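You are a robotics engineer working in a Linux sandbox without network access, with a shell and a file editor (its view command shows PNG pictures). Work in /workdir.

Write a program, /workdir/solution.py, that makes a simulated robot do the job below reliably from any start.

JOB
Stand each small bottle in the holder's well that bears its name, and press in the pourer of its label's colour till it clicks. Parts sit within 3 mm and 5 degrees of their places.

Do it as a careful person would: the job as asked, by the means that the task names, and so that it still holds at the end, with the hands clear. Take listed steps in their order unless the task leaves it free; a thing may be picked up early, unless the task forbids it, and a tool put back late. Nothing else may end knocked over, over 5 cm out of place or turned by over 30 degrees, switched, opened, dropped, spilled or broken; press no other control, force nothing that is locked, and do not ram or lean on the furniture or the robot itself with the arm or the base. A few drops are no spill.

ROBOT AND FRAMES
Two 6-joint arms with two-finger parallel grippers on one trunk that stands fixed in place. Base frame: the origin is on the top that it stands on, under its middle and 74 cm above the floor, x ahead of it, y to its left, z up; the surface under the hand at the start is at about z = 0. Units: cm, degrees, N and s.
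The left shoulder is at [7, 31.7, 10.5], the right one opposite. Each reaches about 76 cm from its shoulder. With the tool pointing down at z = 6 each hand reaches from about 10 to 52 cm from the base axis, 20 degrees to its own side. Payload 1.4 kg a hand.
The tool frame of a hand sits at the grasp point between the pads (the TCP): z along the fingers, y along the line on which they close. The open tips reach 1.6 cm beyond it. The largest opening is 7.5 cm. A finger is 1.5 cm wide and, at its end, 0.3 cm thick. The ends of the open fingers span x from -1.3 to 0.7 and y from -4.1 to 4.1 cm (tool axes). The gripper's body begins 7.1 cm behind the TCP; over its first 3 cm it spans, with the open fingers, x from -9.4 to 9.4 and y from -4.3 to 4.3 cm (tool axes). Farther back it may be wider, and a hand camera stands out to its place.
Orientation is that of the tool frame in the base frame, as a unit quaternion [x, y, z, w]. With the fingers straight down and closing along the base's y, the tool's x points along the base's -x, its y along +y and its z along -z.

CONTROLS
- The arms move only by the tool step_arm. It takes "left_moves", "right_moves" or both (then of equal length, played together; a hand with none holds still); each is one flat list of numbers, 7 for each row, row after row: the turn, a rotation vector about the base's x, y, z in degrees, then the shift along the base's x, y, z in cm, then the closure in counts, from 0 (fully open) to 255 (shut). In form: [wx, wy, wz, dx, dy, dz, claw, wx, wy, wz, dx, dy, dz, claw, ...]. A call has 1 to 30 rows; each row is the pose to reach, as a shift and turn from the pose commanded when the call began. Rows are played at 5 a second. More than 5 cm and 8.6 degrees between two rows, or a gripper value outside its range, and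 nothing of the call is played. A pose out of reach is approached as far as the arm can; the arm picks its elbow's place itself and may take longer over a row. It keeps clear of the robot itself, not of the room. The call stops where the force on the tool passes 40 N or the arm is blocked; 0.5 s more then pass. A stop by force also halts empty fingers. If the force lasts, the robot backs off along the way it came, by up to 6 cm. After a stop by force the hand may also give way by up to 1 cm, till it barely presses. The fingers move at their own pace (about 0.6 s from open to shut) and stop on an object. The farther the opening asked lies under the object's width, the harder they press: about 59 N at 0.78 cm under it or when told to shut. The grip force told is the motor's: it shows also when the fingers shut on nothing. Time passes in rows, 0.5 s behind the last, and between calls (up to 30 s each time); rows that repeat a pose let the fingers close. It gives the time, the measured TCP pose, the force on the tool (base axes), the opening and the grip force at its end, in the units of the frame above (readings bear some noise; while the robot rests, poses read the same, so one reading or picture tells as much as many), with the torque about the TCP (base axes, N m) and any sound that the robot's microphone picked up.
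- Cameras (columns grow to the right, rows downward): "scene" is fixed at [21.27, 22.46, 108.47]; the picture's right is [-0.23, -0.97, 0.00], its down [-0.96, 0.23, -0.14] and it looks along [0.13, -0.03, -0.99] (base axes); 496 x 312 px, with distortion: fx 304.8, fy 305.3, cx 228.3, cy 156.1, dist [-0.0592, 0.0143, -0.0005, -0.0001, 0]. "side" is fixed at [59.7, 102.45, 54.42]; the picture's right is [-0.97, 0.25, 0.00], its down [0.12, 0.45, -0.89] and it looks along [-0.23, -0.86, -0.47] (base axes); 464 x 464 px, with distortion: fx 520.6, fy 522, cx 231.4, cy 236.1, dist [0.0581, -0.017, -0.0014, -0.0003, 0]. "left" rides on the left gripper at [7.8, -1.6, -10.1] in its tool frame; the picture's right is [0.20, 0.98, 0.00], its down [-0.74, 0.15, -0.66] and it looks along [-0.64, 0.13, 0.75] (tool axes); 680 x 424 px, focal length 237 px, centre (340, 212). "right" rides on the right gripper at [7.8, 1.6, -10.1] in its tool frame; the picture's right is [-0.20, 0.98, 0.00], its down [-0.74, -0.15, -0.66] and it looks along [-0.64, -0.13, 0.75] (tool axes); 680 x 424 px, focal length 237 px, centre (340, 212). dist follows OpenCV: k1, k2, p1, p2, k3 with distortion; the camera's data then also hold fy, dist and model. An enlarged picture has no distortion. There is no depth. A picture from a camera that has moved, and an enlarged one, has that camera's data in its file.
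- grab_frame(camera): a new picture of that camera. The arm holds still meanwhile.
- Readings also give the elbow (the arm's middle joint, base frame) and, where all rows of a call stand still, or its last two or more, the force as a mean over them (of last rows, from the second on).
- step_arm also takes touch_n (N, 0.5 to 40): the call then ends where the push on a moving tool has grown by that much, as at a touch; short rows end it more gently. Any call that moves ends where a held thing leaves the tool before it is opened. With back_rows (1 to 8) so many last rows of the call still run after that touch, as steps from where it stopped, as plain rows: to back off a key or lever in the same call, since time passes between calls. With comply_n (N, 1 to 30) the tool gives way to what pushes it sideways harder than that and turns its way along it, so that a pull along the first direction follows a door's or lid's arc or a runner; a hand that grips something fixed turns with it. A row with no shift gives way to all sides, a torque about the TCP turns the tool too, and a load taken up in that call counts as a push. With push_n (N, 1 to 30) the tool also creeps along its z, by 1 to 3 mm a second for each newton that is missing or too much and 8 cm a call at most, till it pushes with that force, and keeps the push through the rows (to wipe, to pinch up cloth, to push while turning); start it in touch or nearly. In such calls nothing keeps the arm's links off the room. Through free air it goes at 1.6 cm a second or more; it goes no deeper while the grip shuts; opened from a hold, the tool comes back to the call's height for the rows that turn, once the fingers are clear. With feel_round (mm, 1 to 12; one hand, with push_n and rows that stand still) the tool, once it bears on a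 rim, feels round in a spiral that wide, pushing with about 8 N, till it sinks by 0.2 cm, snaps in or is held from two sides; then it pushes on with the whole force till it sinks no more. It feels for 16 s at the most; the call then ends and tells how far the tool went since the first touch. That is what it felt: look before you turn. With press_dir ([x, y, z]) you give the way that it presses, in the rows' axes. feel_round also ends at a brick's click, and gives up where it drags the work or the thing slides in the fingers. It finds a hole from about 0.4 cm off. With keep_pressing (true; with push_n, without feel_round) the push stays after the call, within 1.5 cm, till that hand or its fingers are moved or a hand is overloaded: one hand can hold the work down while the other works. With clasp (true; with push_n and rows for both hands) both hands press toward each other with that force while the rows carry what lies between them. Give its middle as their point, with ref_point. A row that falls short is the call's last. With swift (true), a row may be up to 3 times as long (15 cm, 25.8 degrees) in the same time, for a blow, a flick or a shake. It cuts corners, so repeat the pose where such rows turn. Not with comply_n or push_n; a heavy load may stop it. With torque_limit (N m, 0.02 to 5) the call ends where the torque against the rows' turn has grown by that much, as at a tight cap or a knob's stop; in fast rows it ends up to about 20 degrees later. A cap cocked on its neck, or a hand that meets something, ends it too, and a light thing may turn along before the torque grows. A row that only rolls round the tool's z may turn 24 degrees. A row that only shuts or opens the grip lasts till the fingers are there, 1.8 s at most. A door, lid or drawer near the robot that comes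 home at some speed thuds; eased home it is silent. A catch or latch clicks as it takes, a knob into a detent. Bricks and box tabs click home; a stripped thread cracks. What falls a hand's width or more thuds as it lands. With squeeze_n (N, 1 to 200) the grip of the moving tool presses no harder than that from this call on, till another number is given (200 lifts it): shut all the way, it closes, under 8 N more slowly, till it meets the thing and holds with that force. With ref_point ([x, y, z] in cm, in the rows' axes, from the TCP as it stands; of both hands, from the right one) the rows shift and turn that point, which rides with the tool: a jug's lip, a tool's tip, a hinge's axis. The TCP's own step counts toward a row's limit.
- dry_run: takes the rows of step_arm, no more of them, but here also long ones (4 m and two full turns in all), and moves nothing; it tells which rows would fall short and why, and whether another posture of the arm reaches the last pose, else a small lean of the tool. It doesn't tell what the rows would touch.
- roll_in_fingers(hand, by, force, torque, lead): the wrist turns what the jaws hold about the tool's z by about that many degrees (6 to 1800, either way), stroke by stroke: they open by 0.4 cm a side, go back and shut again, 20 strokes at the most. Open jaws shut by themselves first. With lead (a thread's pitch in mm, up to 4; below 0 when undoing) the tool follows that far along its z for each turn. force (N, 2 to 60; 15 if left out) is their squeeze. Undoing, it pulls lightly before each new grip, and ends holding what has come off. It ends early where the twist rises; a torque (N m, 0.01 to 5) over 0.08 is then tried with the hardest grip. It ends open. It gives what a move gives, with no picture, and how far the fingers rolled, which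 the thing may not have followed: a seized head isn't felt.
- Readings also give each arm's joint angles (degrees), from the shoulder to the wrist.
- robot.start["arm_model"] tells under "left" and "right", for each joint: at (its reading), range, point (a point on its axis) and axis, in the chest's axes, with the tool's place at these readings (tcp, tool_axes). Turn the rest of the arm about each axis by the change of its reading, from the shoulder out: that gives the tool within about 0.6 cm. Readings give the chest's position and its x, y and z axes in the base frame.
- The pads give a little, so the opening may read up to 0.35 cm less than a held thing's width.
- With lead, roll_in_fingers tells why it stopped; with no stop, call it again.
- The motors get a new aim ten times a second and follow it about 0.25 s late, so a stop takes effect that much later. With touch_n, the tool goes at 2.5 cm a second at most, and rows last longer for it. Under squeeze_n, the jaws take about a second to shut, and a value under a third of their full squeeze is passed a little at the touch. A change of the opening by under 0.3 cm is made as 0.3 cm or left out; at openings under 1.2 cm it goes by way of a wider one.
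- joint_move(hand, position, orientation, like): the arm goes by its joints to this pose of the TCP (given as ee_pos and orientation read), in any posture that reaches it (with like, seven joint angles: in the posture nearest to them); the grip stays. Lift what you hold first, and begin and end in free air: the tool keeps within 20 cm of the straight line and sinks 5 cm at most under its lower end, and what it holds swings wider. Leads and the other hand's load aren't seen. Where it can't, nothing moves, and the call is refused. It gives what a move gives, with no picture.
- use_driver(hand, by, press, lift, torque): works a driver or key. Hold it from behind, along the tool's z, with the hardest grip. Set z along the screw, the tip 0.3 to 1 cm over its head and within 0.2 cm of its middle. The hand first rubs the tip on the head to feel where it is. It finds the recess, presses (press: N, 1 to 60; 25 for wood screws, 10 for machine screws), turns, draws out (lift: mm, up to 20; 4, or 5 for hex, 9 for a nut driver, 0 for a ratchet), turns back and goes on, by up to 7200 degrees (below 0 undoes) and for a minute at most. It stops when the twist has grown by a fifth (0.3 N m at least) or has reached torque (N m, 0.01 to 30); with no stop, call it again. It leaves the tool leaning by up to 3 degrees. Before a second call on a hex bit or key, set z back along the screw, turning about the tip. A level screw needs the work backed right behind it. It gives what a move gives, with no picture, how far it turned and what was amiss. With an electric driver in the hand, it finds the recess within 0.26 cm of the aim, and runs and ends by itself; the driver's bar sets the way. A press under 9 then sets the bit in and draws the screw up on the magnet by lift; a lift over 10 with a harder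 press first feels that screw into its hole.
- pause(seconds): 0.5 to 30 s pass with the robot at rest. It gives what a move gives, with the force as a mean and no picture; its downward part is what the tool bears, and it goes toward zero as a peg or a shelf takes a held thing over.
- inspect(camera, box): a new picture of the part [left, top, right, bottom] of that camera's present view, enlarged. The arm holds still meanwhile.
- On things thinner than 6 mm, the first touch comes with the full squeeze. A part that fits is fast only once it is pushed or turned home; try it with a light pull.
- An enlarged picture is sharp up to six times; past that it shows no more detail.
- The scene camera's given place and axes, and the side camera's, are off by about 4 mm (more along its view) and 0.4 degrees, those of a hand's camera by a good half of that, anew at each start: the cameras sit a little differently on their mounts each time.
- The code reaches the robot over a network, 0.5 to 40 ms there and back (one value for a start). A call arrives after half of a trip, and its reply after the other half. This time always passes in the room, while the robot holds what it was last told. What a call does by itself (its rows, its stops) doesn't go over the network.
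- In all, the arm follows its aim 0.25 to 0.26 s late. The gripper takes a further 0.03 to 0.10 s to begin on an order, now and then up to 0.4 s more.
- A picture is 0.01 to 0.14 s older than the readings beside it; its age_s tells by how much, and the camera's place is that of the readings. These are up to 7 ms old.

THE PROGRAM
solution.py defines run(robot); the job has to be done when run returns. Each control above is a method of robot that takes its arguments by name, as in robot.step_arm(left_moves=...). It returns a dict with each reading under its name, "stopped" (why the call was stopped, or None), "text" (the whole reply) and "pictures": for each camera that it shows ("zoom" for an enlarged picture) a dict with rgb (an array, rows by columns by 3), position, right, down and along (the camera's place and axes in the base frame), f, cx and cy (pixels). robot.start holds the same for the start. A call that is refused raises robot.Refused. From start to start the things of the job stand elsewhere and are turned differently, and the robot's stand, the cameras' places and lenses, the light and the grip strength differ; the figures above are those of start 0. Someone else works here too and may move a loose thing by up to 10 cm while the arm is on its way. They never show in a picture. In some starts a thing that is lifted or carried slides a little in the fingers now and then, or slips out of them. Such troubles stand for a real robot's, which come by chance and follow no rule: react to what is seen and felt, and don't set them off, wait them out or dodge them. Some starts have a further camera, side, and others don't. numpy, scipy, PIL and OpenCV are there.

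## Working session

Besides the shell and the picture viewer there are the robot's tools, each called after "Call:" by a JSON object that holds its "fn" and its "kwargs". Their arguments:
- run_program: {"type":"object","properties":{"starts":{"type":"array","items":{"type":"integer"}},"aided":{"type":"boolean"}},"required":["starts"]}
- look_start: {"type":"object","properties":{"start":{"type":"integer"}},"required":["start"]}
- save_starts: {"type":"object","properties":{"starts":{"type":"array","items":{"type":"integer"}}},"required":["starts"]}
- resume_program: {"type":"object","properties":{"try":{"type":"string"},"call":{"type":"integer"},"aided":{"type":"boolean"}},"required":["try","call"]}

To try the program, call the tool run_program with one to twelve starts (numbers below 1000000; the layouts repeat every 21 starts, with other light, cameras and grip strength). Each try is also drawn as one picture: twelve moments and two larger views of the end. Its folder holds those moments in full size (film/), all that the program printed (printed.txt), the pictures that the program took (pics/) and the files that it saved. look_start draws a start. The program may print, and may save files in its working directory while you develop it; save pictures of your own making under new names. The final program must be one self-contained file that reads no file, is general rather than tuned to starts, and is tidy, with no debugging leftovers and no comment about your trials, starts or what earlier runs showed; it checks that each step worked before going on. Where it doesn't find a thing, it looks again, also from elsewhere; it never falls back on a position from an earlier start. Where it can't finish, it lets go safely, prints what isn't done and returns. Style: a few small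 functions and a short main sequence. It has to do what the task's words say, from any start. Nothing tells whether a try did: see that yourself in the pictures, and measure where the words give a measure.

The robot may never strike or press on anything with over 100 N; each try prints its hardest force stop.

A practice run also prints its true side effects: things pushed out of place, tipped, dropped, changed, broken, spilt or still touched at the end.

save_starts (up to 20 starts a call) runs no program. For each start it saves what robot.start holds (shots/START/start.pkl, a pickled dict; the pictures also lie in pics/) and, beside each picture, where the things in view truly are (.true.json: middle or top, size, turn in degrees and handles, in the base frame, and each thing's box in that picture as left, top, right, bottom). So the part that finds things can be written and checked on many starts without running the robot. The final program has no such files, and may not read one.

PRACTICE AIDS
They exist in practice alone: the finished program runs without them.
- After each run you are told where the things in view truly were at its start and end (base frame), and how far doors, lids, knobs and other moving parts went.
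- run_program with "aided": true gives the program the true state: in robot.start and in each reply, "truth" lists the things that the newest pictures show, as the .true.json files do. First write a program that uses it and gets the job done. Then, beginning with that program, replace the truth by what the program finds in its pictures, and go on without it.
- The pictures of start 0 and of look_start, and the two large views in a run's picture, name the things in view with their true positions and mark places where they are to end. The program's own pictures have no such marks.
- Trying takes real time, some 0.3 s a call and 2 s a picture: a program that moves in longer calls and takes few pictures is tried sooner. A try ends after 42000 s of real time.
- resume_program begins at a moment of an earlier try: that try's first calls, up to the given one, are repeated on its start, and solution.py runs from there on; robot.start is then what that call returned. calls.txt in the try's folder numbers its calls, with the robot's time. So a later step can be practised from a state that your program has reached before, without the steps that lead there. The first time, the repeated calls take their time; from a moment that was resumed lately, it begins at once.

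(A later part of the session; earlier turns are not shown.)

```bash
cd /workdir; cat src/h_job.py src/g_moves.py
```

```text
# ---------------------------------------------------------------- the job

def set_aside(bench, thing, lying=False):
    """Leave a thing at a free place on the table; a bottle upright, unless it is to lie."""
    arm, (places, costs) = bench.arm, free_places(bench, thing, lying or thing.kind == "pourer")
    if not arm.load:
        grips = POURER_GRIPS if thing.kind == "pourer" else FALLEN_GRIPS if fallen(thing) else BOTTLE_GRIPS
        take(bench, thing, grips, places)
    drops = (0, 0.8, 1.6)
    place = bring(bench, np.concatenate([raised(places, drop) for drop in drops]), 3,
                  np.concatenate([costs + 6 * drop for drop in drops]))
    watch(bench, None, 1.0)
    start = aligned(arm.held(), raised(place, 1))
    arm.glide(start @ inv(thing.pose), 1)
    lower(arm, start, 0.8)
    thing.votes = 0
    let_go(bench, raised(place, places[0, 2, 3] - place[2, 3]))


def turn_round(bench, bottle):
    """Lay a fallen bottle with its mouth toward the arm, which can then stand it up."""
    set_aside(bench, bottle, lying=True)


def stand(bench, bottle):
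    """Stand a bottle in the well that bears its name."""
    well = bench.well(bottle.colour)
    take(bench, bottle, BOTTLE_GRIPS, spun(well))
    bring(bench, spun(well), 4)
    feed(bench, bench.holder, inv(bench.holder.pose) @ well, HOLDER_TOP - WELL_FLOOR + 0.6)


def insert(bench, pourer):
    """Put a pourer's cork into its bottle."""
    bottle = bench.loose["bottle", pourer.colour]
    bottle.pose = bench.well(bottle.colour)
    take(bench, pourer, CORK_IN_SIGHT, spun(bottle.pose @ SEAT))
    bring(bench, spun(bottle.pose @ SEAT), CORK + 2)
    feed(bench, bottle, SEAT, CORK + 0.4)


def press(bench, pourer):
    """Press on a pourer's collar, on both sides of its spout, a little harder each time till it clicks."""
    arm, seat = bench.arm, bench.loose["bottle", pourer.colour].pose @ SEAT
    grip = reach_for(bench, pourer, ASTRIDE)
    arm.grip(grip.width + 0.2)
    touch = pose(apply(seat, 5.1 * UP), arm.tool()[:3, :3]) @ pose(-grip.held[:3, 3])
    arm.glide(touch, 0.5)
    q = arm.solve(raised(touch, -0.2))
    for force in range(6, 43, 4):
        arm.bear(q, force)
        if bench.clicked(pourer):
            break
    arm.bear(q, 0)
    pourer.pose = aligned(pourer.pose, seat)
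    arm.glide(raised(touch, 1))
    arm.grip(grip.width + 2 * grip.margins[0])
    arm.glide(arm.tool() @ pose(-5 * UP))
    if not bench.clicked(pourer):
        raise Setback(f"the {pourer} did not click")
    sight(bench, pourer, 0.4)
    pourer.pose = aligned(pourer.pose, seat)


def awkward(bench, pourer):
    """Whether a pourer is in a well, or is much better set aside than taken straight to its bottle."""
    arm, others, seats = bench.arm, bench.around(pourer, TABLE), spun(bench.well(pourer.colour) @ SEAT)
    if bench.in_well(pourer):
        return True
    straight = choose_grasp(arm, pourer, CORK_IN_SIGHT, others + bench.full_wells(), seats).cost
    return (straight > 5 + 3 * bench.tries[set_aside, str(pourer)]
            and straight >= choose_grasp(arm, pourer, POURER_GRIPS, others).cost + 4)


def open_steps(bench):
    """The steps that are worth trying now, the most fitting first."""
    parts = [thing for thing in bench.loose.values() if thing.kind != "block"]
    astray = [thing for thing in parts if not bench.placed(thing)]
    for thing in astray:
        if awkward(bench, thing) if thing.kind == "pourer" else bench.in_well(thing):
            yield set_aside, thing
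    for thing in parts:
        if thing not in astray:
            if thing.kind == "pourer" and not bench.clicked(thing):
                yield press, thing
            continue
        if fallen(thing):
            yield from ((set_aside, thing), (turn_round, thing))
        elif thing.kind == "bottle" and not any(bench.in_well(other, [thing.colour]) for other in astray):
            yield stand, thing
        if thing.kind == "pourer" and bench.placed(bench.loose.get(("bottle", thing.colour))):
            yield insert, thing
        for other in sorted(astray, key=lambda other: distance(other, thing.middle()))[1:]:
            if distance(other, thing.middle()) < 8:
                yield set_aside, other


def back_out(bench):
    """Leave what is still held at a free place, or at least on what is under it, and draw the open hand back."""
    arm = bench.arm
    if arm.load and arm.opening > 0.2 and "left the tool" not in str(arm.reply["stopped"]):
        with suppress(Setback):
            arm.glide(raised(arm.tool(), 2.5), 1)
        for lying in (False, False, True):
            with suppress(Setback):
                if arm.load:
                    return set_aside(bench, arm.load, lying and tilt(arm.held()) > 45)
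        with suppress(Setback):
            if arm.load and arm.opening > 0.2:
                lower(arm, arm.held(), 20)
    if arm.load:
        arm.load.pose, arm.load = arm.held(), None
    with suppress(Setback):
        arm.bear(arm.q, 0)
    with suppress(Setback):
        arm.grip(min(arm.opening + 3.5, FULL_OPENING))
    for _ in range(2):
        with suppress(Setback):
            arm.glide(arm.tool() @ pose(-3 * UP))


def recover(bench, doubted):
    """After a setback: get the hand empty and clear, and look at everything anew."""
    for _ in range(3):
        back_out(bench)
        with suppress(Setback):
            return bench.survey(doubted)
    raise Setback("the hand cannot get clear to look round")


def advance(bench):
    """Do the first open step that can be done; tells whether there was one."""
    for step, thing in open_steps(bench):
        if bench.tries[step, str(thing)] < 5:
            try:
                step(bench, thing)
            except NoWay:
                continue
            except Setback as setback:
                print(f"Setback: {setback}.")
                bench.patience -= 1
                recover(bench, thing)
            bench.tries[step, str(thing)] += 1
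            return True
    return False


def undone(bench):
    """What is still missing from the job."""
    for colour in COLOURS:
        bottle, pourer = (bench.loose.get((kind, colour)) for kind in ("bottle", "pourer"))
        if not bench.placed(bottle):
            yield f"the {colour} bottle is not in its well"
        if not (bench.placed(pourer) and bench.clicked(pourer)):
            yield f"the {colour} pourer has not clicked into its bottle"


def work(bench):
    """Look round and do what can be done, three times at most; then raise the hand."""
    for _ in range(3):
        bench.tries.clear()
        bench.survey()
        while bench.patience and advance(bench):
            pass
        if not (bench.patience and any(undone(bench))):
            break
    travel(bench.arm, lookout(bench.arm, heading_of(bench.arm, bench.holder.pose[:3, 3])), bench.around())


def run(robot):
    bench = Bench(robot)
    try:
        bench.prepare()
        work(bench)
    except Setback as setback:
        print(f"Stopped: {setback}.")
    for lack in undone(bench):
        print(f"Not done: {lack}.")
# ---------------------------------------------------------------- taking and setting down

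BACK = {"bottle": 8, "pourer": 6}  # how far the hand stands off before and after a hold
WEIGHT = {"bottle": 3, "pourer": 0.2}
PLAY = {"bottle": 0.1, "pourer": 0.08}  # how well a thing is lined up with its place
SHORTFALL = 0.7  # a thing that stops farther than this from its home has caught on the rim

# A way to hold a thing: a round part's pose in the thing's frame and in the tool's, its width, a cost, and the
# margins that may be left between the part and an open finger.
Grip = namedtuple("Grip", "part held width cost margins", defaults=[(1.05,)])


def pourer_grips(part, depth, width, cost, rolls=(0, 180)):
    """At a roll of 0 the camera is on the cork's side."""
    return [Grip(part, pose(depth * UP) @ inv(leaning((0, 0, 0), 0, lean, roll)), width, cost + abs(lean - 70) / 40,
                 (1.1, 0.6, 0.3)) for roll in rolls for lean in (70, 30, 40, 50, 60, 80, 90, 100, 110, 120, 130)]


BOTTLE_GRIPS = [Grip(pose(height * UP), inv(leaning((0, 0, 0), 0, lean)), width, cost + abs(lean - 28) / 40)
                for height, width, cost in ((6.6, 5.4, 0), (11, 2.5, 2)) for lean in (28, 12, 20, 36, 44, 52, 60, 68)]
FALLEN_GRIPS = [Grip(pose(height * UP), inv(leaning((0, 0, 0), 0, lean, roll)), width, cost + abs(lean - 52) / 40)
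                for height, width, cost in ((5, 5.4, 0), (6.6, 5.4, 0.3), (11, 2.5, 6)) for roll in (180, 0)
                for lean in (52, 44, 60, 68, 90, 105, 120)]
SPOUT_ROOT, SPOUT_END = pose((0.25, 0, 5.2), (0, 16, 0)), pose((0.8, 0, 6.6), (0, 28, 0))
CORK_IN_SIGHT = pourer_grips(pose(COLLAR * UP), 0.6, 3, 0, [0]) + pourer_grips(pose(COLLAR * UP), 1.1, 3, 1, [0])
POURER_GRIPS = (CORK_IN_SIGHT + pourer_grips(pose(COLLAR * UP), 0.6, 3, 0, [180])
                + pourer_grips(pose(COLLAR * UP), 1.1, 3, 1, [180])
                + pourer_grips(pose(0.55 * UP), 0.4, 1.5, 1.7) + pourer_grips(pose(0.55 * UP), 1.0, 1.5, 2.5)
                + pourer_grips(SPOUT_ROOT, 0.4, 0.7, 3.2) + pourer_grips(SPOUT_ROOT, 0.9, 0.7, 4)
                + pourer_grips(SPOUT_END, 0.4, 0.6, 3.7) + pourer_grips(SPOUT_END, 1.0, 0.6, 4.5)
                + pourer_grips(SPOUT_END, 1.3, 0.6, 9))
ASTRIDE = [Grip(pose(6.1 * UP), pose((0, aside, 0)) @ inv(leaning((0, 0, 0), 0, lean, roll)), 1.2 + 2 * abs(aside),
                abs(lean - 10) / 5 + 4 * abs(aside), (1.7, 0.3))  # the tips are 1 cm over the collar
           for aside in (0, -0.55, 0.55) for lean in (4, 10, 16, 22, 28, 36) for roll in range(-90, 91, 30)]
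Grasp = namedtuple("Grasp", "cost grip tool opening", defaults=(np.inf, None, None, None))


def spun(T, angles=range(0, 360, 10)):
    """Poses of a round thing turned about its axis; at 0 its x points as far down as it can."""
    y = unit(np.cross(T[:3, 2], [0.02, 0, -1]))
    return pose(T[:3, 3], np.c_[np.cross(y, T[:3, 2]), y, T[:3, 2]]) @ np.array([pose(turn=a * UP) for a in angles])


def appraise(arm, tools, kind, opening, things):
    """A cost for each tool pose at which the hand is to take or leave a thing; infinite where it cannot."""
    ways = [tools @ pose(-back * UP) for back in (0, 1, 3, BACK[kind])] + [raised(tools, 2), raised(tools, 4)]
    qs = np.array([arm.solve(way) for way in ways])
    costs, able = np.full(len(tools), np.inf), (slack(qs) > -2).all(0) & (np.abs(qs - qs[0]).max((0, 2)) < 50)
    able[able] = arm.clearance(qs[0, able], [TABLE], opening) > 0.15
    if able.any():
        qs = qs[:, able]
        room = arm.clearance(qs.reshape(-1, 6), things, opening).reshape(len(ways), -1).min(0)
        strain = (2 * ramp(slack(qs[0]), 12, 0) + 4 * ramp(slack(qs).min(0), 6, -2)
                  + (qs[0, :, 4] / 50) ** 2 + (qs[0, :, 5] / 120) ** 2)
        costs[able] = np.where(room > -0.25, 1.5 * ramp(room, 2, 0) + 8 * ramp(room, 0.5, -0.25) + strain, np.inf)
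    return costs


def choose_grasp(arm, thing, grips, others, destinations=None, inertia=0):
    """The best way to take a thing so that it can be left at one of the destinations.

    inertia is the cost of turning the hand away from where it stands.
    """
    best = Grasp()
    for grip in sorted(grips, key=lambda grip: grip.cost):
        if grip.cost >= best.cost:
            break
        tools, margins = spun(thing.pose @ grip.part) @ inv(grip.held), grip.margins
        tools = tools[arm.clearance(arm.solve(tools), [thing], grip.width + 2 * margins[-1]) > 0.05]
        if not len(tools):
            continue
        costs = np.array([appraise(arm, tools, thing.kind, grip.width + 2 * margin, others) for margin in margins])
        costs = np.maximum(costs, costs[-1]) + 0.5 / np.array(margins)[:, None]  # they need room to shut, too
        costs += inertia * (np.degrees(Rotation.from_matrix((inv(arm.tool()) @ tools)[:, :3, :3]).magnitude()) > 15)
        margin, tool = np.unravel_index(costs.argmin(), costs.shape)
        cost, held = grip.cost + costs.min(), inv(tools[tool]) @ thing.pose
        if cost < best.cost and destinations is not None:
            cost += appraise(arm, destinations @ inv(held), thing.kind, grip.width + 2, others).min()
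        if cost < best.cost and all(arm.admits(tools[tool] @ pose(-back * UP)) for back in (0, BACK[thing.kind])):
            best = Grasp(cost, grip, tools[tool], grip.width + 2 * margins[margin])
    return best


def rest_on(holder, pourer, view):
    """A picture tells depth poorly: shift a pourer along the view, and tip it, till it is out of the wood."""
    points, radii = np.r_[SPOUT, [0.6 * UP]], np.r_[SPOUT_RADII[:, 0], 0.7]
    ray = unit(view.pose[:3, 3] - pourer.middle())

    def changed(x):
        return moved(pourer, np.r_[0.3 * x[0] * ray, 4 * np.cross(ray, x[1:])])

    def misses(x):
        return np.r_[x, 20 * np.minimum(distance(holder, apply(changed(x), points)) - radii, 0)]

    pourer.pose = changed(least_squares(misses, np.zeros(4)).x)


def refine(bench, thing, spread):
    """Correct a thing's pose, its neighbours' and the hand's by a look; gives the views and its outlines' shares."""
    arm, spreads = bench.arm, {bench.holder: None}
    for other in bench.loose.values():
        if distance(other, thing.middle()) < 6:
            spreads[other] = (0.1, 0.1, 0.03, 0.1, 0.1, 0.1) if bench.placed(other) else (0.3, 0.3, 0.03, 0.1, 0.1, 2)
    if thing.kind == "bottle":
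        spreads[thing] = (spread, spread, 0.03, 0.5, 0.5, 0.1 + spread * tilt(thing.pose) / 9)
    elif bench.placed(thing):
        spreads[thing] = (0.1, 0.1, 0.4, 3, 3, 0.1)
    elif thing.middle()[2] < 2:
        spreads[thing] = (spread, spread, 0.03, 0.5, 0.5, 10 * spread)
    else:
        spreads[thing] = (spread, spread, 0.15, 2, 2, 0.1 + tilt(thing.pose) / 10)
    views = hand_views(arm, (thing.middle(), spread + (6.5 if thing.kind == "bottle" else 4.5)))
    for view, corners, side in itertools.product(views, FINGER_SHADOWS, (-1, 1)):
        view.cover(apply(arm.tool(), (corners + [0, arm.opening / 2, 0]) * [1, side, 1]))
    return views, look(arm, views, spreads, (0.25, 0.4), 1.5 * spread)[0][thing].max(0)


def fits_better(bench, views, pourer, rival):
    """Whether a rival fits the survey and these views clearly better; from close by, the spout tells the most."""
    poses = np.array([pourer.pose, rival.pose])
    return np.diff(pourer_match(views + bench.views, pourer.colour, poses) + 0.2 * spout_match(views, poses)) > 0.5


def sight(bench, thing, spread):
    """Look at a thing from close by, and seek it round about if it does not fit; gives the views."""
    placed = bench.placed(thing)
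    views, (body, end) = refine(bench, thing, spread)
    if not placed and (body < 0.35 or thing.kind == "pourer" and end < 0.7 and spread > 0.3):
        places = GRID[norm((GRID - thing.middle())[..., :2], axis=-1) < (12 if body < 0.35 else 2)]
        rival, sureness = SPOTTERS[thing.kind](views, thing.colour, places, bench.around(thing, TABLE))
        if sureness > 0.15 and (body < 0.35 or fits_better(bench, views, thing, rival)):
            thing.pose, thing.votes = rival.pose, 0
            views, (body, end) = refine(bench, thing, 0.5)
    if body < 0.35:
        raise Setback(f"the {thing} is not where it was")
    if thing.kind == "pourer":
        rest_on(bench.holder, thing, views[0])
    return views


def reach_for(bench, thing, grips, destinations=None):
    """Put the open fingers round a thing, looking at it again on the way; gives the grip."""
    arm, stand_off = bench.arm, pose(-BACK[thing.kind] * UP)
    for attempt in range(5):
        _, grip, tool, opening = choose_grasp(arm, thing, grips, bench.around(thing, TABLE), destinations, attempt)
        if not grip:
            raise NoWay(f"there is no way to reach the {thing}")
        arm.grip(opening)
        miss = gap(arm.tool(), tool @ stand_off)
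        if attempt and norm(miss[:3]) < 3 and norm(miss[3:]) < 16:
            break
        travel(arm, arm.solve(tool @ stand_off), bench.around())
        expected, views = thing.pose, sight(bench, thing, 0.7)
        if thing.kind == "pourer":
            turn_spout(views, thing)
        if attempt and norm(gap(expected, thing.pose) * [1, 1, 1, 0.04, 0.04, 0.04]) < 0.6:
            break
    else:
        raise Setback(f"the hand found no good stand at the {thing}")
    arm.glide(tool @ pose(-2.5 * UP), 1.2)
    arm.settle(tool @ pose(-2.5 * UP), 0.25, 2)
    sight(bench, thing, 0.3)
    planned, tool = tool, aligned(tool @ grip.held, thing.pose @ grip.part) @ inv(grip.held)
    if norm(gap(planned, tool) * [1, 1, 1, 0.1, 0.1, 0.1]) > 1.3:
        raise Setback(f"the {thing} has moved")
    tight = opening - grip.width < 2
    for back in (2.5, 1.7, 0.9, 0) if tight else (2.5, 0):
        arm.settle(tool @ pose(-back * UP), 0.1 if tight else 0.2, 4)
    if norm(gap(arm.tool(), tool)[:3]) > 1.5:
        raise Setback(f"the fingers did not get round the {thing}")
    return grip


def take(bench, thing, grips, destinations):
    """Grip a thing and lift it."""
    arm = bench.arm
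    grips = [grip._replace(cost=grip.cost + 1.5 * bench.misses[str(thing), grip.width]) for grip in grips]
    grip = reach_for(bench, thing, grips, destinations)
    arm.grip(0)
    if arm.opening < 0.2 or abs(arm.opening - grip.width) > 0.6:
        bench.misses[str(thing), grip.width] += 1
        raise Setback(f"the fingers missed the {thing}")
    thing.pose = inv(arm.tool()) @ thing.pose
    thing.pose[1, 3] -= (thing.pose @ grip.part)[1, 3]
    arm.load, arm.burden = thing, WEIGHT[thing.kind]
    arm.glide(raised(arm.tool(), 4), 1)


def bring(bench, destinations, height, tolls=0):
    """Bring the load to hover over the best of the destinations, and give that one."""
    arm, load = bench.arm, bench.arm.load
    costs = appraise(arm, raised(destinations, 0.4) @ inv(load.pose), load.kind, arm.opening + 2, bench.around(TABLE))
    costs += tolls + norm((destinations - arm.held())[:, :2, 3], axis=1) / 40
    if not np.isfinite(costs.min()):
        raise Setback(f"the {load} cannot be brought to its place as it is held")
    goal = raised(destinations[costs.argmin()], height) @ inv(load.pose)
    if load.kind == "bottle" and tilt(arm.held()) < 30:
        carry(arm, goal, bench.around())
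    else:
        travel(arm, arm.solve(goal), bench.around())
    return destinations[costs.argmin()]


def watch(bench, host, reach):
    """See how the load lies in the fingers, and where it is to go in; tells whether both were seen."""
    arm, load, before = bench.arm, bench.arm.load, bench.arm.load.pose
    doubt = 0.1 if host and host.kind == "bottle" else 0.3  # a level view tells depth worse than the joints do
    spreads = {bench.holder: None, load: doubt * np.array([1, 0.25, 1, 4, 6, 4])}
    if host:
        spreads.setdefault(host, (0.05, 0.05, 0.02, 0.2, 0.2, 0.01))
    views = hand_views(arm, (apply(arm.held(), 5 * UP), 7) if load.kind == "bottle" else (apply(arm.held(), -UP), 5.5))
    shares = look(arm, views, spreads, (doubt, 2 * doubt), reach)[0]
    if shares[load].max() < 0.3:
        load.pose = before
    return min(shares[thing].max() for thing in (load, host or load)) >= 0.3


def line_up(bench, host, hover, within):
    """Hold the load at a pose in the host's frame, as the camera shows it; gives that pose in the base frame."""
    arm = bench.arm
    for attempt in range(6):
        if not watch(bench, host, 0.4 if attempt else 1.0) and not watch(bench, host, 1.5):
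            raise Setback(f"the {arm.load} or its place is not seen")
        goal = aligned(arm.held(), host.pose @ hover)
        miss = gap(arm.held(), goal)
        if attempt and norm(miss * [1, 1, 0.3, 0.04, 0.04, 0]) < within * (1 + attempt / 4):
            break
        if norm(miss[:3]) > 0.7:
            arm.glide(goal @ inv(arm.load.pose), 1)
        arm.settle(goal, 0.7 * within, 4)
    return goal


def lower(arm, start, depth, forces=()):
    """Lower the load from the pose start till it bears on something, and urge it on; gives how far it went."""
    for down in np.arange(0.4, depth + 1.3, 0.4):
        arm.settle(raised(start, -down), 0, 1, 0)
        gone = (start - arm.held())[2, 3]
        if gone > depth or down - gone > 0.6:
            break
    for force in forces:
        if gone < depth - 0.3:
            arm.bear(arm.solve(raised(start, -gone - 0.1) @ inv(arm.load.pose)), force)
            gone = (start - arm.held())[2, 3]
    return gone


def feed(bench, host, home, depth):
    """Lower the load by depth into its home in the host, and let go of it if it has got there.

    The camera is least sure along its view, so that is where the hand feels for the opening.
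    """
    arm, load = bench.arm, bench.arm.load
    along = unit(apply(inv(host.pose) @ arm.tool(), arm.lens[:3, 3]) - home[:3, 3]) * [-1, -1, 0]
    for offset in (-0.05, 0.25, -0.35, 0.55, -0.65):
        start = line_up(bench, host, pose(depth * UP + offset * unit(along)) @ home, PLAY[load.kind])
        if lower(arm, start, depth - 0.1, (3, 5, 6, 6)) > depth - SHORTFALL:
            arm.bear(arm.q, 0)
            watch(bench, host, 0.6)
            x, y, z = (arm.held() - host.pose @ home)[:3, 3]
            if np.hypot(x, y) < 0.9 and z < SHORTFALL:
                return let_go(bench, raised(host.pose @ home, z if load.kind == "pourer" else 0))
        arm.burden = WEIGHT[load.kind]
        arm.glide(raised(start, 0.3) @ inv(load.pose), 0.5)
    raise Setback(f"the {load} did not go in")


def let_go(bench, place):
    """Open the fingers, draw the hand back and see that the load stays at its place."""
    arm, load = bench.arm, bench.arm.load
    arm.bear(arm.q, 0)
    load.pose, arm.load = aligned(arm.held(), place), None
    arm.grip(min(arm.opening + 2.2, FULL_OPENING))
    arm.glide(arm.tool() @ pose(-BACK[load.kind] * UP))
    sight(bench, load, 0.5)


def free_places(bench, thing, lying):
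    """Poses in which a thing can be left on the table, and what it will cost to take it from there."""
    arm, others = bench.arm, bench.around(thing, TABLE) + bench.full_wells()
    rest, grip, yaws, size = {("pourer", True): (LYING["pourer"], CORK_IN_SIGHT[0], (-85, 0, 85), 4.5),
                              ("bottle", True): (LYING["bottle"], FALLEN_GRIPS[0], (-100, 180, 100), 8),
                              ("bottle", False): (pose(), BOTTLE_GRIPS[0], (-85, 0, 85), 4.5)}[thing.kind, lying]
    spots = apply(bench.holder.pose, cuboid(range(-39, 40, 3), range(-21, 16, 3), [0]))
    ahead = unit((spots - arm.base[:3, 3])[:, :2]) @ unit((bench.holder.pose - arm.base)[:2, 3])
    spots = spots[(ahead > 0.35) & (norm(spots, axis=1) > 19) & (norm((spots - arm.base[:3, 3])[:, :2], axis=1) > 20)]
    room = room_at(spots + UP, others) - size
    poses = np.array([pose(spot, (heading_of(arm, spot) + yaw) * UP) @ rest for spot in spots for yaw in yaws])
    costs = appraise(arm, poses @ grip.part @ inv(grip.held), thing.kind, grip.width + 2.2, others).reshape(-1, 3)
    costs += np.where(room > 0, 5 * ramp(room, 5.5, 0) + norm(spots - thing.pose[:3, 3], axis=1) / 40, np.inf)[:, None]
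    best = [3 * spot + way for way in range(3) for spot in np.argsort(costs[:, way])[:6] if costs[spot, way] < np.inf]
    if not best:
        raise NoWay("there is no free place on the table")
    return np.concatenate([spun(T, range(0, 360, 15)) for T in poses[best]]), np.repeat(costs.ravel()[best], 24)
```

```bash
cd /workdir; cat src/a_geometry.py src/b_things.py src/c_arm.py
```

```text
"""Stand four bottles in their named wells and press a pourer of the same colour into each.

Lengths are in cm and angles in degrees. A pose is a 4 x 4 matrix in the base frame.
"""
import itertools
from collections import Counter, namedtuple
from contextlib import suppress
from dataclasses import dataclass

import cv2
import numpy as np
from numpy.linalg import inv, norm
from scipy.optimize import least_squares
from scipy.sparse.csgraph import dijkstra
from scipy.spatial.transform import Rotation

COLOURS = ("blue", "orange", "green", "red")  # in the leaflet's order
WELLS = (-12.75, -4.25, 4.25, 12.75)
HOLDER_TOP, WELL_FLOOR, WELL_RADIUS = 3.4, 1.0, 2.8
BLOCK_TOP = 2.8
MOUTH = 11.8  # above the bottle's foot
CORK, COLLAR = 2.0, 2.75  # the cork's length and the collar's middle, from the cork's end
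UP = np.array([0.0, 0.0, 1.0])
RANDOM = np.random.default_rng(0)


class Setback(Exception):
    """A step did not work out; it can be tried anew after another look."""


class NoWay(Setback):
    """A step cannot be begun as things stand; nothing has been touched."""


# ---------------------------------------------------------------- geometry

def pose(place=(0, 0, 0), turn=(0, 0, 0)):
    """A pose from a place and a rotation vector or matrix."""
    T = np.eye(4)
    T[:3, 3] = place
    T[:3, :3] = turn if np.ndim(turn) == 2 else cv2.Rodrigues(np.radians(np.array(turn, float)))[0]
    return T


def apply(T, points):
    return np.asarray(points) @ np.swapaxes(T[..., :3, :3], -1, -2) + (T[:3, 3] if T.ndim == 2 else T[:, None, :3, 3])


def nudged(T, change):
    """T, shifted by change[:3] and turned about its own origin by change[3:]."""
    return pose(T[:3, 3] + change[:3], change[3:]) @ pose(turn=T[:3, :3])


def gap(A, B):
    """The change that takes pose A to pose B."""
    return np.r_[B[:3, 3] - A[:3, 3], Rotation.from_matrix(B[:3, :3] @ A[:3, :3].T).as_rotvec(degrees=True)]


def raised(T, height):
    return pose(height * UP) @ T


def aligned(T, goal):
    """The pose with goal's place and axis that is turned least from T."""
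    return pose(goal[:3, 3], Rotation.align_vectors([goal[:3, 2]], [T[:3, 2]])[0].as_matrix() @ T[:3, :3])


def unit(v):
    return v / (norm(v, axis=-1, keepdims=True) + 1e-9)


def tilt(T):
    return np.degrees(np.arccos(np.clip(T[2, 2], -1, 1)))


def ramp(x, low, high):
    return np.clip((x - low) / (high - low), 0, 1)


def ring(radius, z, x=0.0, corners=32):
    a = (np.arange(corners) + 0.5) * 2 * np.pi / corners
    return np.c_[x + radius * np.cos(a), radius * np.sin(a), np.full(corners, z)]


def cuboid(xs, ys, zs):
    return np.array(list(itertools.product(xs, ys, zs)), float)


# ---------------------------------------------------------------- things

@dataclass(eq=False)
class Thing:
    kind: str
    pose: np.ndarray
    colour: object = None  # for the holder, the colours of its four name labels
    votes: object = 0  # for a pourer, what speaks for each turn of its spout, in steps of 10 degrees

    def __str__(self):
        return f"{self.colour} {self.kind}"

    def middle(self):
        return apply(self.pose, MIDDLES.get(self.kind, 0) * UP)


SEAT = pose((MOUTH - CORK) * UP)  # of a pourer, in its bottle's frame
LYING = {"pourer": pose((-COLLAR, 0, 1.5), (0, 90, 0)), "bottle": pose((-4.7, 0, 2.72), (0, 90, 0))}
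TABLE = Thing("level", pose())
CROWD = Thing("level", pose(MOUTH * UP))  # above it, nothing is in the way that has yet to be found


# A convex part of one shade. Its form is "solid", "hole" (the shade is round it), or one that is given by two
# rings: "drum", or "band" if its ends are of another shade.
Patch = namedtuple("Patch", "corners shade form roughness", defaults=("solid", 0))


def outlines(thing):
    """The patches that a thing shows."""
    c = thing.colour
    if thing.kind == "bottle":
        return [Patch(np.r_[ring(2.73, 2.5), ring(2.73, 6.85)], c, "band"),
                Patch(np.r_[ring(1.28, 9.52), ring(1.28, 10.8)], c, "drum")]
    if thing.kind == "pourer":
        return [Patch(np.r_[ring(1.48, 2.04), ring(1.48, 3.46)], c, "drum", 0.05),
                Patch(np.r_[ring(0.58, 0.0), ring(0.615, 0.25), ring(0.615, CORK)], "dark")]
    if thing.kind == "block":
        return [Patch(cuboid((-10, 10), (-2.5, 2.5), (0, BLOCK_TOP)), "slate")]
    if thing.kind == "fingers":
        return [Patch(FINGER * [1, side, 1], "slate") for side in (-1, 1)]
    if thing.kind == "leaflet":
        return [Patch(np.array([[x, y, z] for x in (-21, 21) for y, z in ((0, 0.3), (15.1, 26.5))]), "paper")]
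    patches = []
    for x, label, ends in zip(WELLS, c, ((-17.5, -8.5), (-8.5, 0), (0, 8.5), (8.5, 17.5))):
        patches += [Patch(cuboid((x - 3.6, x + 3.6), (-5.7, -3.6), [HOLDER_TOP]), label),
                    Patch(cuboid(ends, (-6, 4), [HOLDER_TOP]), "wood"),
                    Patch(ring(WELL_RADIUS, HOLDER_TOP - 0.25, x), "wood", "hole")]
    return patches


def fallen(thing):
    return thing.kind == "bottle" and tilt(thing.pose) > 45


def moved(thing, change):
    """A thing's pose after a shift and a turn about its middle."""
    middle = pose(MIDDLES.get(thing.kind, 0) * UP)
    return nudged(thing.pose @ middle, change) @ inv(middle)


MIDDLES = {"pourer": COLLAR, "bottle": 6}
FINGER = np.array([(0.6, 3.76, 1.5), (0.6, 4, 1.45), (0.65, 4.41, -1), (-0.8, 3.76, 1.2), (-4.15, 3.76, -3.5)])
FINGER_SHADOWS = [np.array([(x, y, z) for z, back, thick in ends for x in (back, 0.75) for y in (-0.06, thick)])
                  for ends in (((1.65, -0.8, 0.35), (-1, -2.7, 0.75)), ((-1, -2.7, 0.75), (-6.4, -7, 2.6)))]
SPOUT = np.c_[[0, 0, 0.08, 0.22, 0.38, 0.55, 0.85, 1.12, 1.36], np.zeros(9), np.linspace(4.1, 7.7, 9)]
SPOUT_RADII = np.linspace(0.42, 0.26, 9)[:, None]
RESTS = (  # a pourer's collar height and tilt: on the table, in a well, on the block or holder, in a bottle
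    (1.5, 90), (1.7, 118), (1.65, 66), (2.65, 68), (3.65, 0), (4.6, 90), (13.6, 0), (15, 0))
BALLS = {  # x, y, z, radius: stand-ins for a carried thing
    "bottle": np.array([[0, 0, 6.5, 2.9], [0, 0, 3, 2.9], [0, 0, 10.7, 1.5]]
                       + [[*p, 0.8] for p in ring(2.0, 0.8, corners=8)]),
    "pourer": np.array([[0, 0, 0.7, 0.75], [0, 0, COLLAR, 1.5], [0, 0, 4.7, 0.6], [0.5, 0, 6.3, 0.6],
                        [1.3, 0, 7.6, 0.5]])}


def solid(local, middle, half):
    """Distance of points from a box (three half sizes) or an upright cylinder (radius, half height)."""
    d = np.abs(local - middle)
    if len(half) == 2:
        d = np.stack([np.hypot(d[..., 0], d[..., 1]), d[..., 2]], -1)
    d = d - half
    return norm(np.maximum(d, 0), axis=-1) + np.minimum(d.max(-1), 0)


def distance(thing, points):
    """Distance of points from a thing's surface."""
    p = apply(inv(thing.pose), points)
    if thing.kind == "bottle":
        return np.min([solid(p, (0, 0, 4.2), (2.75, 4.2)), solid(p, (0, 0, 8.6), (2.0, 0.4)),
                       solid(p, (0, 0, 10), (1.3, 1.8))], axis=0)
    if thing.kind == "pourer":
        return np.min([solid(p, (0, 0, 1), (0.77, 1)), solid(p, (0, 0, COLLAR), (1.5, 0.75))]
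                      + [norm(p - point, axis=-1) - 0.45 for point in SPOUT[::2]], axis=0)
    if thing.kind == "block":
        return solid(p, (0, 0, 1.4), (10, 2.5, 1.4))
    if thing.kind == "leaflet":
        return np.minimum(solid(apply(pose(turn=(30, 0, 0)), p), (0, 10, 15), (21.5, 10.3, 16)), 16 - p[..., 1])
    if thing.kind == "level":
        return p[..., 2]
    if thing.kind == "pole":
        return np.minimum(solid(p, (0, 0, 5), (4.8, 5)), solid(p, (-1.5, 0, 50), (3.5, 50)))
    if thing.kind == "arm":
        return solid(p, (18, 0, 25), (28, 7, 25))
    off_well = np.hypot(np.abs(np.abs(p[..., 0]) - 8.5) - 4.25, p[..., 1])
    hollow = np.minimum(WELL_RADIUS - off_well, p[..., 2] - WELL_FLOOR)
    return np.maximum(solid(p, (0, -1, 0), (17.5, 5, HOLDER_TOP)), hollow)


# ---------------------------------------------------------------- the arm

# Joints: swivel, shoulder, elbow, wrist pitch, wrist yaw, roll. At zero the forearm is level and the tool
# points down. For each: its axis and its place in the link before it.
JOINTS = ((2, (0, 0, 0)), (1, (2, 0, 0)), (1, (0, 0, 26.4)), (1, (24.5, 0, 6)), (0, (0, 0, -7.4)), (2, (0, 0, 0)))
TOOL = pose((-4.4, 0, -16.63), (0, 180, 0))
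LOWEST, HIGHEST = np.array([-146, -70, -68, -160, -86, -116]), np.array([146, 110, 75, -4, 86, 116])
SWEEP = np.array([0.6, 0.6, 0.5, 0.35, 0.3, 0.2])  # cm that the hand goes for each degree of a joint
SOFTNESS = 32.8 / np.array([80, 80, 80, 10, 10, 10])  # degrees of yield for each N cm of work per degree
PROBES = np.r_[np.zeros((1, 6)), np.eye(6)]  # each joint turned by a degree
FULL_OPENING = 7.5


def link_poses(base, q):
    """Poses of the six links and the tool, for one set of joint angles or many."""
    q, T, poses = np.radians(q), base, []
    for (axis, place), angle in zip(JOINTS, q.T):
        step = np.tile(pose(place), q.shape[:-1] + (1, 1))
        i, j = (axis + 1) % 3, (axis + 2) % 3
        step[..., i, i] = step[..., j, j] = np.cos(angle)
        step[..., j, i], step[..., i, j] = np.sin(angle), -np.sin(angle)
        T = T @ step
        poses.append(T)
    return poses + [T @ TOOL]


def joint_angles(base, tool):
    """Joint angles for one tool pose or many; nan where it is too far."""
    W = inv(base) @ tool @ inv(TOOL)
    x, y, z = W[..., :3, 3].T
    swivel = np.arctan2(y, x)
    c, s = np.cos(swivel)[..., None], np.sin(swivel)[..., None]
    ahead, across = c * W[..., 0, :3] + s * W[..., 1, :3], c * W[..., 1, :3] - s * W[..., 0, :3]
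    pitch = np.arctan2(ahead[..., 2], W[..., 2, 2])
    r, h = np.hypot(x, y) - 2 + 7.4 * np.sin(pitch), z + 7.4 * np.cos(pitch)
    upper, fore, span = 26.4, np.hypot(24.5, 6), np.hypot(r, h)
    with np.errstate(invalid="ignore"):
        shoulder = np.arctan2(r, h) - np.arccos((upper ** 2 + span ** 2 - fore ** 2) / (2 * upper * span))
        elbow = np.arccos((span ** 2 - upper ** 2 - fore ** 2) / (2 * upper * fore)) - np.arctan2(24.5, 6)
    return np.degrees(np.stack([swivel, shoulder, elbow, pitch - shoulder - elbow,
                                -np.arcsin(np.clip(across[..., 2], -1, 1)),
                                np.arctan2(across[..., 0], across[..., 1])], -1))


def slack(q):
    """Degrees that are left to the nearest end of a joint's range."""
    return np.nan_to_num(np.minimum(q - LOWEST, HIGHEST - q).min(-1), nan=-99)


def hand_balls(opening, lens):
    """Balls (x, y, z, radius) that fill the hand, with more to spare the farther they are from the tips."""
    balls = [(x, side * (opening / 2 + r), z, r) for side in (-1, 1) for z, r, xs in (
        (1.45, 0.15, (-0.55, 0.55)), (0.3, 0.28, (-1.7, -0.6, 0.45)), (-1.2, 0.48, (-3, -1.4, 0.25)),
        (-3, 0.72, (-4.4, -2.2, 0)), (-5, 1.0, (-6.2, -3.2, -0.3)), (-6.4, 1.15, (-8.3, -5.7, -3, -0.4))) for x in xs]
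    balls += [(*p, 1.5) for p in cuboid((-8, -5.5, -3, -0.5), (-3, 0, 3), [-8.4])]
    balls += [(-4.4, 0, z, 3.1) for z in (-11.5, -14.5, -17)]
    balls += [(x, lens[1, 3] * x / 8, -11.3, r) for x, r in ((1.5, 0.8), (4, 0.8), (6.5, 0.8), (8.8, 1.6))]
    balls = np.array(balls)
    balls[:, 3] += 0.08 * (1.45 - balls[:, 2])
    return balls


LINK_BALLS = [np.array([(0, 0, -7, 5.5), (1, 0, 0, 5.5)]), np.array([(0, 0, z, 4.2) for z in (6, 11, 16, 21, 26)]),
              np.array([(x, 0, 6, 4.2) for x in (3, 8, 13, 18, 24)]), np.array([(4, 0, -3, 4.0), (6.8, 0, -7.4, 5.0)])]


class Arm:
    """One arm, with what is known of its errors. Its joint angles are those that the motors read."""

    def __init__(self, robot, hand):
        self.robot, self.hand, self.side = robot, hand, 1 if hand == "right" else -1
        start = robot.start
        self.base = pose(np.array(start["chest position"]) + [*start["arm_model"][hand]["point"][0][:2], 0])
        self.errors = np.zeros(15)  # of the joints' zeros, of the base's place and of the hand's pose
        self.drift = np.eye(4)  # what the last look has shown beyond these
        self.lag = np.outer([-1, 1], [0.25, 0.8, 0.8, 0.6, 0.65, 0.7])  # aim less reading, falling and rising
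        self.claw, self.load, self.burden = 0, None, 0.0
        self.clicks = []  # where the hand was at each click
        self.read(start)
        self.aim = self.q.copy()
        self.lens = inv(self.tool()) @ View(start["pictures"][hand]).pose

    def read(self, reply):
        a = reply[self.hand + "_joint angles"]
        q = np.array([self.side * a[0], a[1], a[3] - 90, a[4] - 90, self.side * (90 - a[5]), -self.side * a[6]])
        places = link_poses(self.base, q + PROBES)[-1][:, :3, 3]
        self.q = q + (reply[self.hand + "_ee_pos"] - places[0]) @ np.linalg.pinv(places[1:] - places[0])
        self.opening = reply[self.hand + "_opening"]
        self.force = np.array(reply.get(self.hand + "_mean force", reply[self.hand + "_contact_force"]))
        self.reply = reply
        if any(sound in str(reply.get("heard")) for sound in ("snap", "click")):
            self.clicks.append(self.tool()[:3, 3])

    def tool(self, q=None):
        """Where the tool truly is, or would be at the joint angles q."""
        e = self.errors
        q = self.q if q is None else q
        return link_poses(pose(e[6:9]) @ self.base, q + e[:6])[-1] @ pose(e[9:12], e[12:]) @ self.drift

    def solve(self, tool):
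        e = self.errors
        return joint_angles(pose(e[6:9]) @ self.base, tool @ inv(pose(e[9:12], e[12:]) @ self.drift)) - e[:6]

    def rooms(self, qs, things, opening, load=None):
        """For each set of joint angles: the room in the joints' ranges, round the hand, and to each thing."""
        fit = slack(qs) > -3
        rooms = np.full((len(qs), len(things) + 2), -9.0)
        if fit.any():
            links = link_poses(pose(self.errors[6:9]) @ self.base, qs[fit] + self.errors[:6])
            tool, balls = self.tool(qs[fit]), hand_balls(opening, self.lens)
            if load:
                balls = np.r_[balls, np.c_[apply(load.pose, BALLS[load.kind][:, :3]), BALLS[load.kind][:, 3]]]
            groups = [*zip(links, LINK_BALLS), (tool, balls)]
            points = np.hstack([apply(T, group[:, :3]) for T, group in groups])
            radii = np.concatenate([group[:, 3] for _, group in groups])
            own, hand = slice(0, 7), slice(-len(balls), None)
            apart = norm(points[:, hand, None] - points[:, None, own], axis=-1) - radii[own]
            rooms[fit] = np.transpose([slack(qs[fit]) + 2, (apart.min(2) - radii[hand]).min(1)]
                                      + [(distance(thing, points[:, 4:]) - radii[4:]).min(1) for thing in things])
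        return rooms

    def clearance(self, qs, things, opening):
        return self.rooms(qs, things, opening).min(1)

    def give(self, q):
        """How far each joint yields to what bears down on the tool."""
        heights = link_poses(self.base, q + PROBES)[-1][:, 2, 3]
        return self.burden * (heights[0] - heights[1:]) * SOFTNESS

    def play(self, aims):
        """Send one row for each set of joint angles."""
        for first in range(0, len(aims), 30):
            batch = np.array(aims[first:first + 30])
            origin = link_poses(self.base, self.aim)[-1]
            rows = [[*g[3:], *g[:3], self.claw] for g in (gap(origin, T) for T in link_poses(self.base, batch)[-1])]
            try:
                self.read(self.robot.step_arm(**{self.hand + "_moves": np.ravel(rows).tolist()}))
            except self.robot.Refused as refusal:
                raise Setback(f"a move was refused: {refusal}") from None
            self.aim = batch[-1]
            if self.reply["stopped"]:
                self.aim = self.q.copy()
                raise Setback(f"the arm was stopped: {self.reply['stopped']}")
            if "out of reach" in self.reply["text"]:
                self.aim = self.q.copy()
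                with suppress(self.robot.Refused):  # the rows that follow start from a pose that must be known
                    self.read(self.robot.joint_move(hand=self.hand, position=self.reply[self.hand + "_ee_pos"],
                                                    orientation=self.reply[self.hand + "_orientation"]))
                raise Setback("a move fell short")

    def admits(self, tool):
        """Whether the robot's own guard lets the hand come this near its body, with a little to spare."""
        inward = (self.base - tool)[:3, 3] * [1, 1, 0]
        if norm(inward) > 26 and norm(tool[:2, 3]) > 22:
            return True
        change = gap(*link_poses(self.base, np.array([self.aim, self.solve(pose(0.6 * unit(inward)) @ tool)]))[-1])
        row = [*change[3:], *change[:3], self.claw]
        return "no clear posture" not in self.robot.dry_run(**{self.hand + "_moves": row})["text"]

    def follow(self, path, speed=3.5):
        """Go through the joint angles of a path at up to speed cm a row, leading each joint by its friction."""
        path = np.vstack([self.q, path])
        lead, aims = np.clip(self.aim - self.q + self.give(self.q), *self.lag), [self.aim]
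        for before, q in zip(path, path[1:]):
            lead = np.where(q - before > 0.01, self.lag[1], np.where(q - before < -0.01, self.lag[0], lead))
            aims += steps(aims[-1], q + lead - self.give(q))
        aims = np.clip(aims, LOWEST - 2, HIGHEST + 2)
        tools = link_poses(self.base, aims)[-1]
        lengths = [max(norm(g[:3]) / speed, norm(g[3:]) / (2 * speed), 1e-6) for g in map(gap, tools, tools[1:])]
        done = np.r_[0, np.cumsum(lengths)]
        pace = np.minimum(1, 0.4 * np.minimum(np.arange(1, done[-1] + 3), np.arange(1, done[-1] + 3)[::-1]))
        marks = np.cumsum(pace) * done[-1] / pace.sum()
        self.play(list(np.array([np.interp(marks, done, joint) for joint in aims.T]).T) + [aims[-1]])
        self.learn(path[-1] - path[max(len(path) - 4, 0)], 0.6)

    def learn(self, change, rate):
        """Note how far the joints that have just made a change trail their aims."""
        way = (change > 0).astype(int)
        trail = np.clip(self.aim - self.q + self.give(self.q), -2, 2)
        news = rate * (np.abs(change) > 0.05) * (trail - self.lag[way, range(6)])
        self.lag += np.where(way == [[0], [1]], news, -0.5 * news)

    def held(self, q=None):
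        """The pose of the load, or of the tool if there is none."""
        return self.tool(q) @ self.load.pose if self.load else self.tool(q)

    def settle(self, goal, within=0.1, tries=6, learning=0.6):
        """Bring the load or the tool to a pose close by. Each joint that moves adds scatter, so few are used."""
        choices = np.array(list(itertools.product((0, 1), repeat=6)))[:, None]
        for _ in range(tries):
            misses = np.array([gap(T, goal) for T in self.held(self.q + PROBES)]) * [1, 1, 0.6, 0.05, 0.05, 0.02]
            slopes = (misses[0] - misses[1:]).T * choices
            changes = np.linalg.pinv(slopes, 0.003) @ misses[0]
            left = misses[0] - (slopes @ changes[..., None])[..., 0]
            best = ((left ** 2).sum(1) + 0.025 * (slopes ** 2).sum((1, 2)) + 2e-4 * (changes ** 2).sum(1)).argmin()
            if norm(misses[0]) < within or not best:
                break
            change = changes[best]
            aim = self.q + change + np.where(change < 0, *self.lag) - self.give(self.q)
            aim = np.where(choices[best, 0], aim, self.aim)
            self.play(steps(self.aim, aim, 6) + [aim])
            self.learn(change, learning)

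    def glide(self, tool, speed=1.5):
        """Move the tool along a straight line, as far as the arm reaches."""
        path = self.solve(line(self.tool(), tool))[1:]
        within = np.logical_and.accumulate(slack(path) > -3)
        if within.any():
            self.follow(path[within], speed)

    def bear(self, q, force):
        """Stay at the joint angles q and press straight down with a force."""
        self.burden = -force
        aim = q + self.lag.mean(0) - self.give(q)
        self.play(steps(self.aim, aim) + [aim] * 2)

    def grip(self, opening):
        self.claw = round(255 * (1 - opening / FULL_OPENING))
        self.play([self.aim] * 5)


def steps(start, goal, least=1):
    """Joint angles up to 2 degrees apart that lead to goal."""
    return list(np.linspace(start, goal, int(np.abs(goal - start).max() / 2) + least + 1)[1:])


def line(A, B):
    """Poses about 1 cm apart from A to B."""
    change = gap(A, B)
    count = int(max(norm(change[:3]), norm(change[3:]) / 4)) + 2
    return np.array([nudged(A, share * change) for share in np.linspace(0, 1, count)])


def route(nodes, tolls, scale, joints_of, rooms_of):
    """The cheapest free path from the first node to the second, by way of the others, as joint angles."""
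    rooms = rooms_of(joints_of(nodes))
    keep = (rooms.min(1) > 2) | (np.arange(len(nodes)) < 2)
    nodes, tolls, rooms = nodes[keep], tolls[keep], np.minimum(rooms[keep] - 0.3, 1.5)
    lengths = norm((nodes[:, None] - nodes) * scale, axis=-1) + 3
    cost, paths = lengths * (1 + tolls[:, None] + tolls), {}
    while True:
        before = dijkstra(cost, directed=False, indices=0, return_predecessors=True)[1]
        if before[1] < 0 or len(paths) > 2000:
            raise Setback("no free way was found")
        stops = [1]
        while stops[0]:
            stops.insert(0, before[stops[0]])
        legs = list(zip(stops, stops[1:]))
        for a, b in legs:
            if (a, b) not in paths:
                gone = np.linspace(0, lengths[a, b], int(lengths[a, b] / 1.5) + 2)[:, None]
                qs = paths[a, b] = joints_of(nodes[a] + gone / gone[-1] * (nodes[b] - nodes[a]))
                needed = np.minimum(1.5, np.minimum(rooms[a] + gone / 8, rooms[b] + gone[::-1] / 8))
                if (rooms_of(qs) < needed).any() or np.abs(np.diff(qs, axis=0)).max() > 30:
                    cost[a, b] = cost[b, a] = 0
        if all(cost[leg] for leg in legs):
            return np.vstack([paths[leg][1:] for leg in legs])


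def travel(arm, goal, things):
    """Take the hand, and a pourer in it, to the joint angles goal, rather over things than between them."""
    nodes = arm.q + np.clip(RANDOM.uniform(-0.3, 1.3, (500, 1)), 0, 1) * (goal - arm.q)
    nodes += RANDOM.normal([0, -32, -8, -36, 0, 0], [16, 24, 24, 32, 26, 26], (500, 6)) * RANDOM.random((500, 1))
    nodes = np.vstack([arm.q, goal, nodes])
    arm.follow(route(nodes, ramp(arm.tool(nodes)[:, 2, 3], 16, 8), SWEEP, lambda qs: qs,
                     lambda qs: arm.rooms(qs, things, arm.opening, arm.load)))
    arm.drift = np.eye(4)


def carry(arm, goal, things):
    """Take an upright bottle to the tool pose goal, without tipping it and as low as the way allows."""
    def polar(tool):
        foot = (tool @ arm.load.pose)[:3, 3]
        heading = heading_of(arm, foot)
        swing = (np.degrees(np.arctan2(-tool[0, 1], tool[1, 1])) - heading + 180) % 360 - 180
        return np.array([heading, norm((foot - arm.base[:3, 3])[:2]), foot[2], swing])

    def frame(node):
        return pose([*arm.base[:2, 3], 0], node[0] * UP) @ pose((node[1], 0, node[2]), node[3] * UP)

    ends = np.array([polar(arm.tool()), polar(goal)])
    held = inv(frame(ends[1])) @ goal
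    nodes = ends[0] + RANDOM.random((600, 1)) * (ends[1] - ends[0]) + RANDOM.normal(0, [15, 11, 0, 15], (600, 4))
    nodes[:, 2] = 2.5 + 16 * RANDOM.random(600) ** 2
    arm.follow(route(np.vstack([ends, nodes]), np.zeros(602), [0.65, 1, 2, 0.3],
                     lambda nodes: arm.solve(np.array([frame(node) for node in nodes]) @ held),
                     lambda qs: arm.rooms(qs, things, arm.opening, arm.load)), 2.5)
    arm.drift = np.eye(4)


def heading_of(arm, point):
    x, y = (point - arm.base[:3, 3])[:2]
    return np.degrees(np.arctan2(y, x))
```

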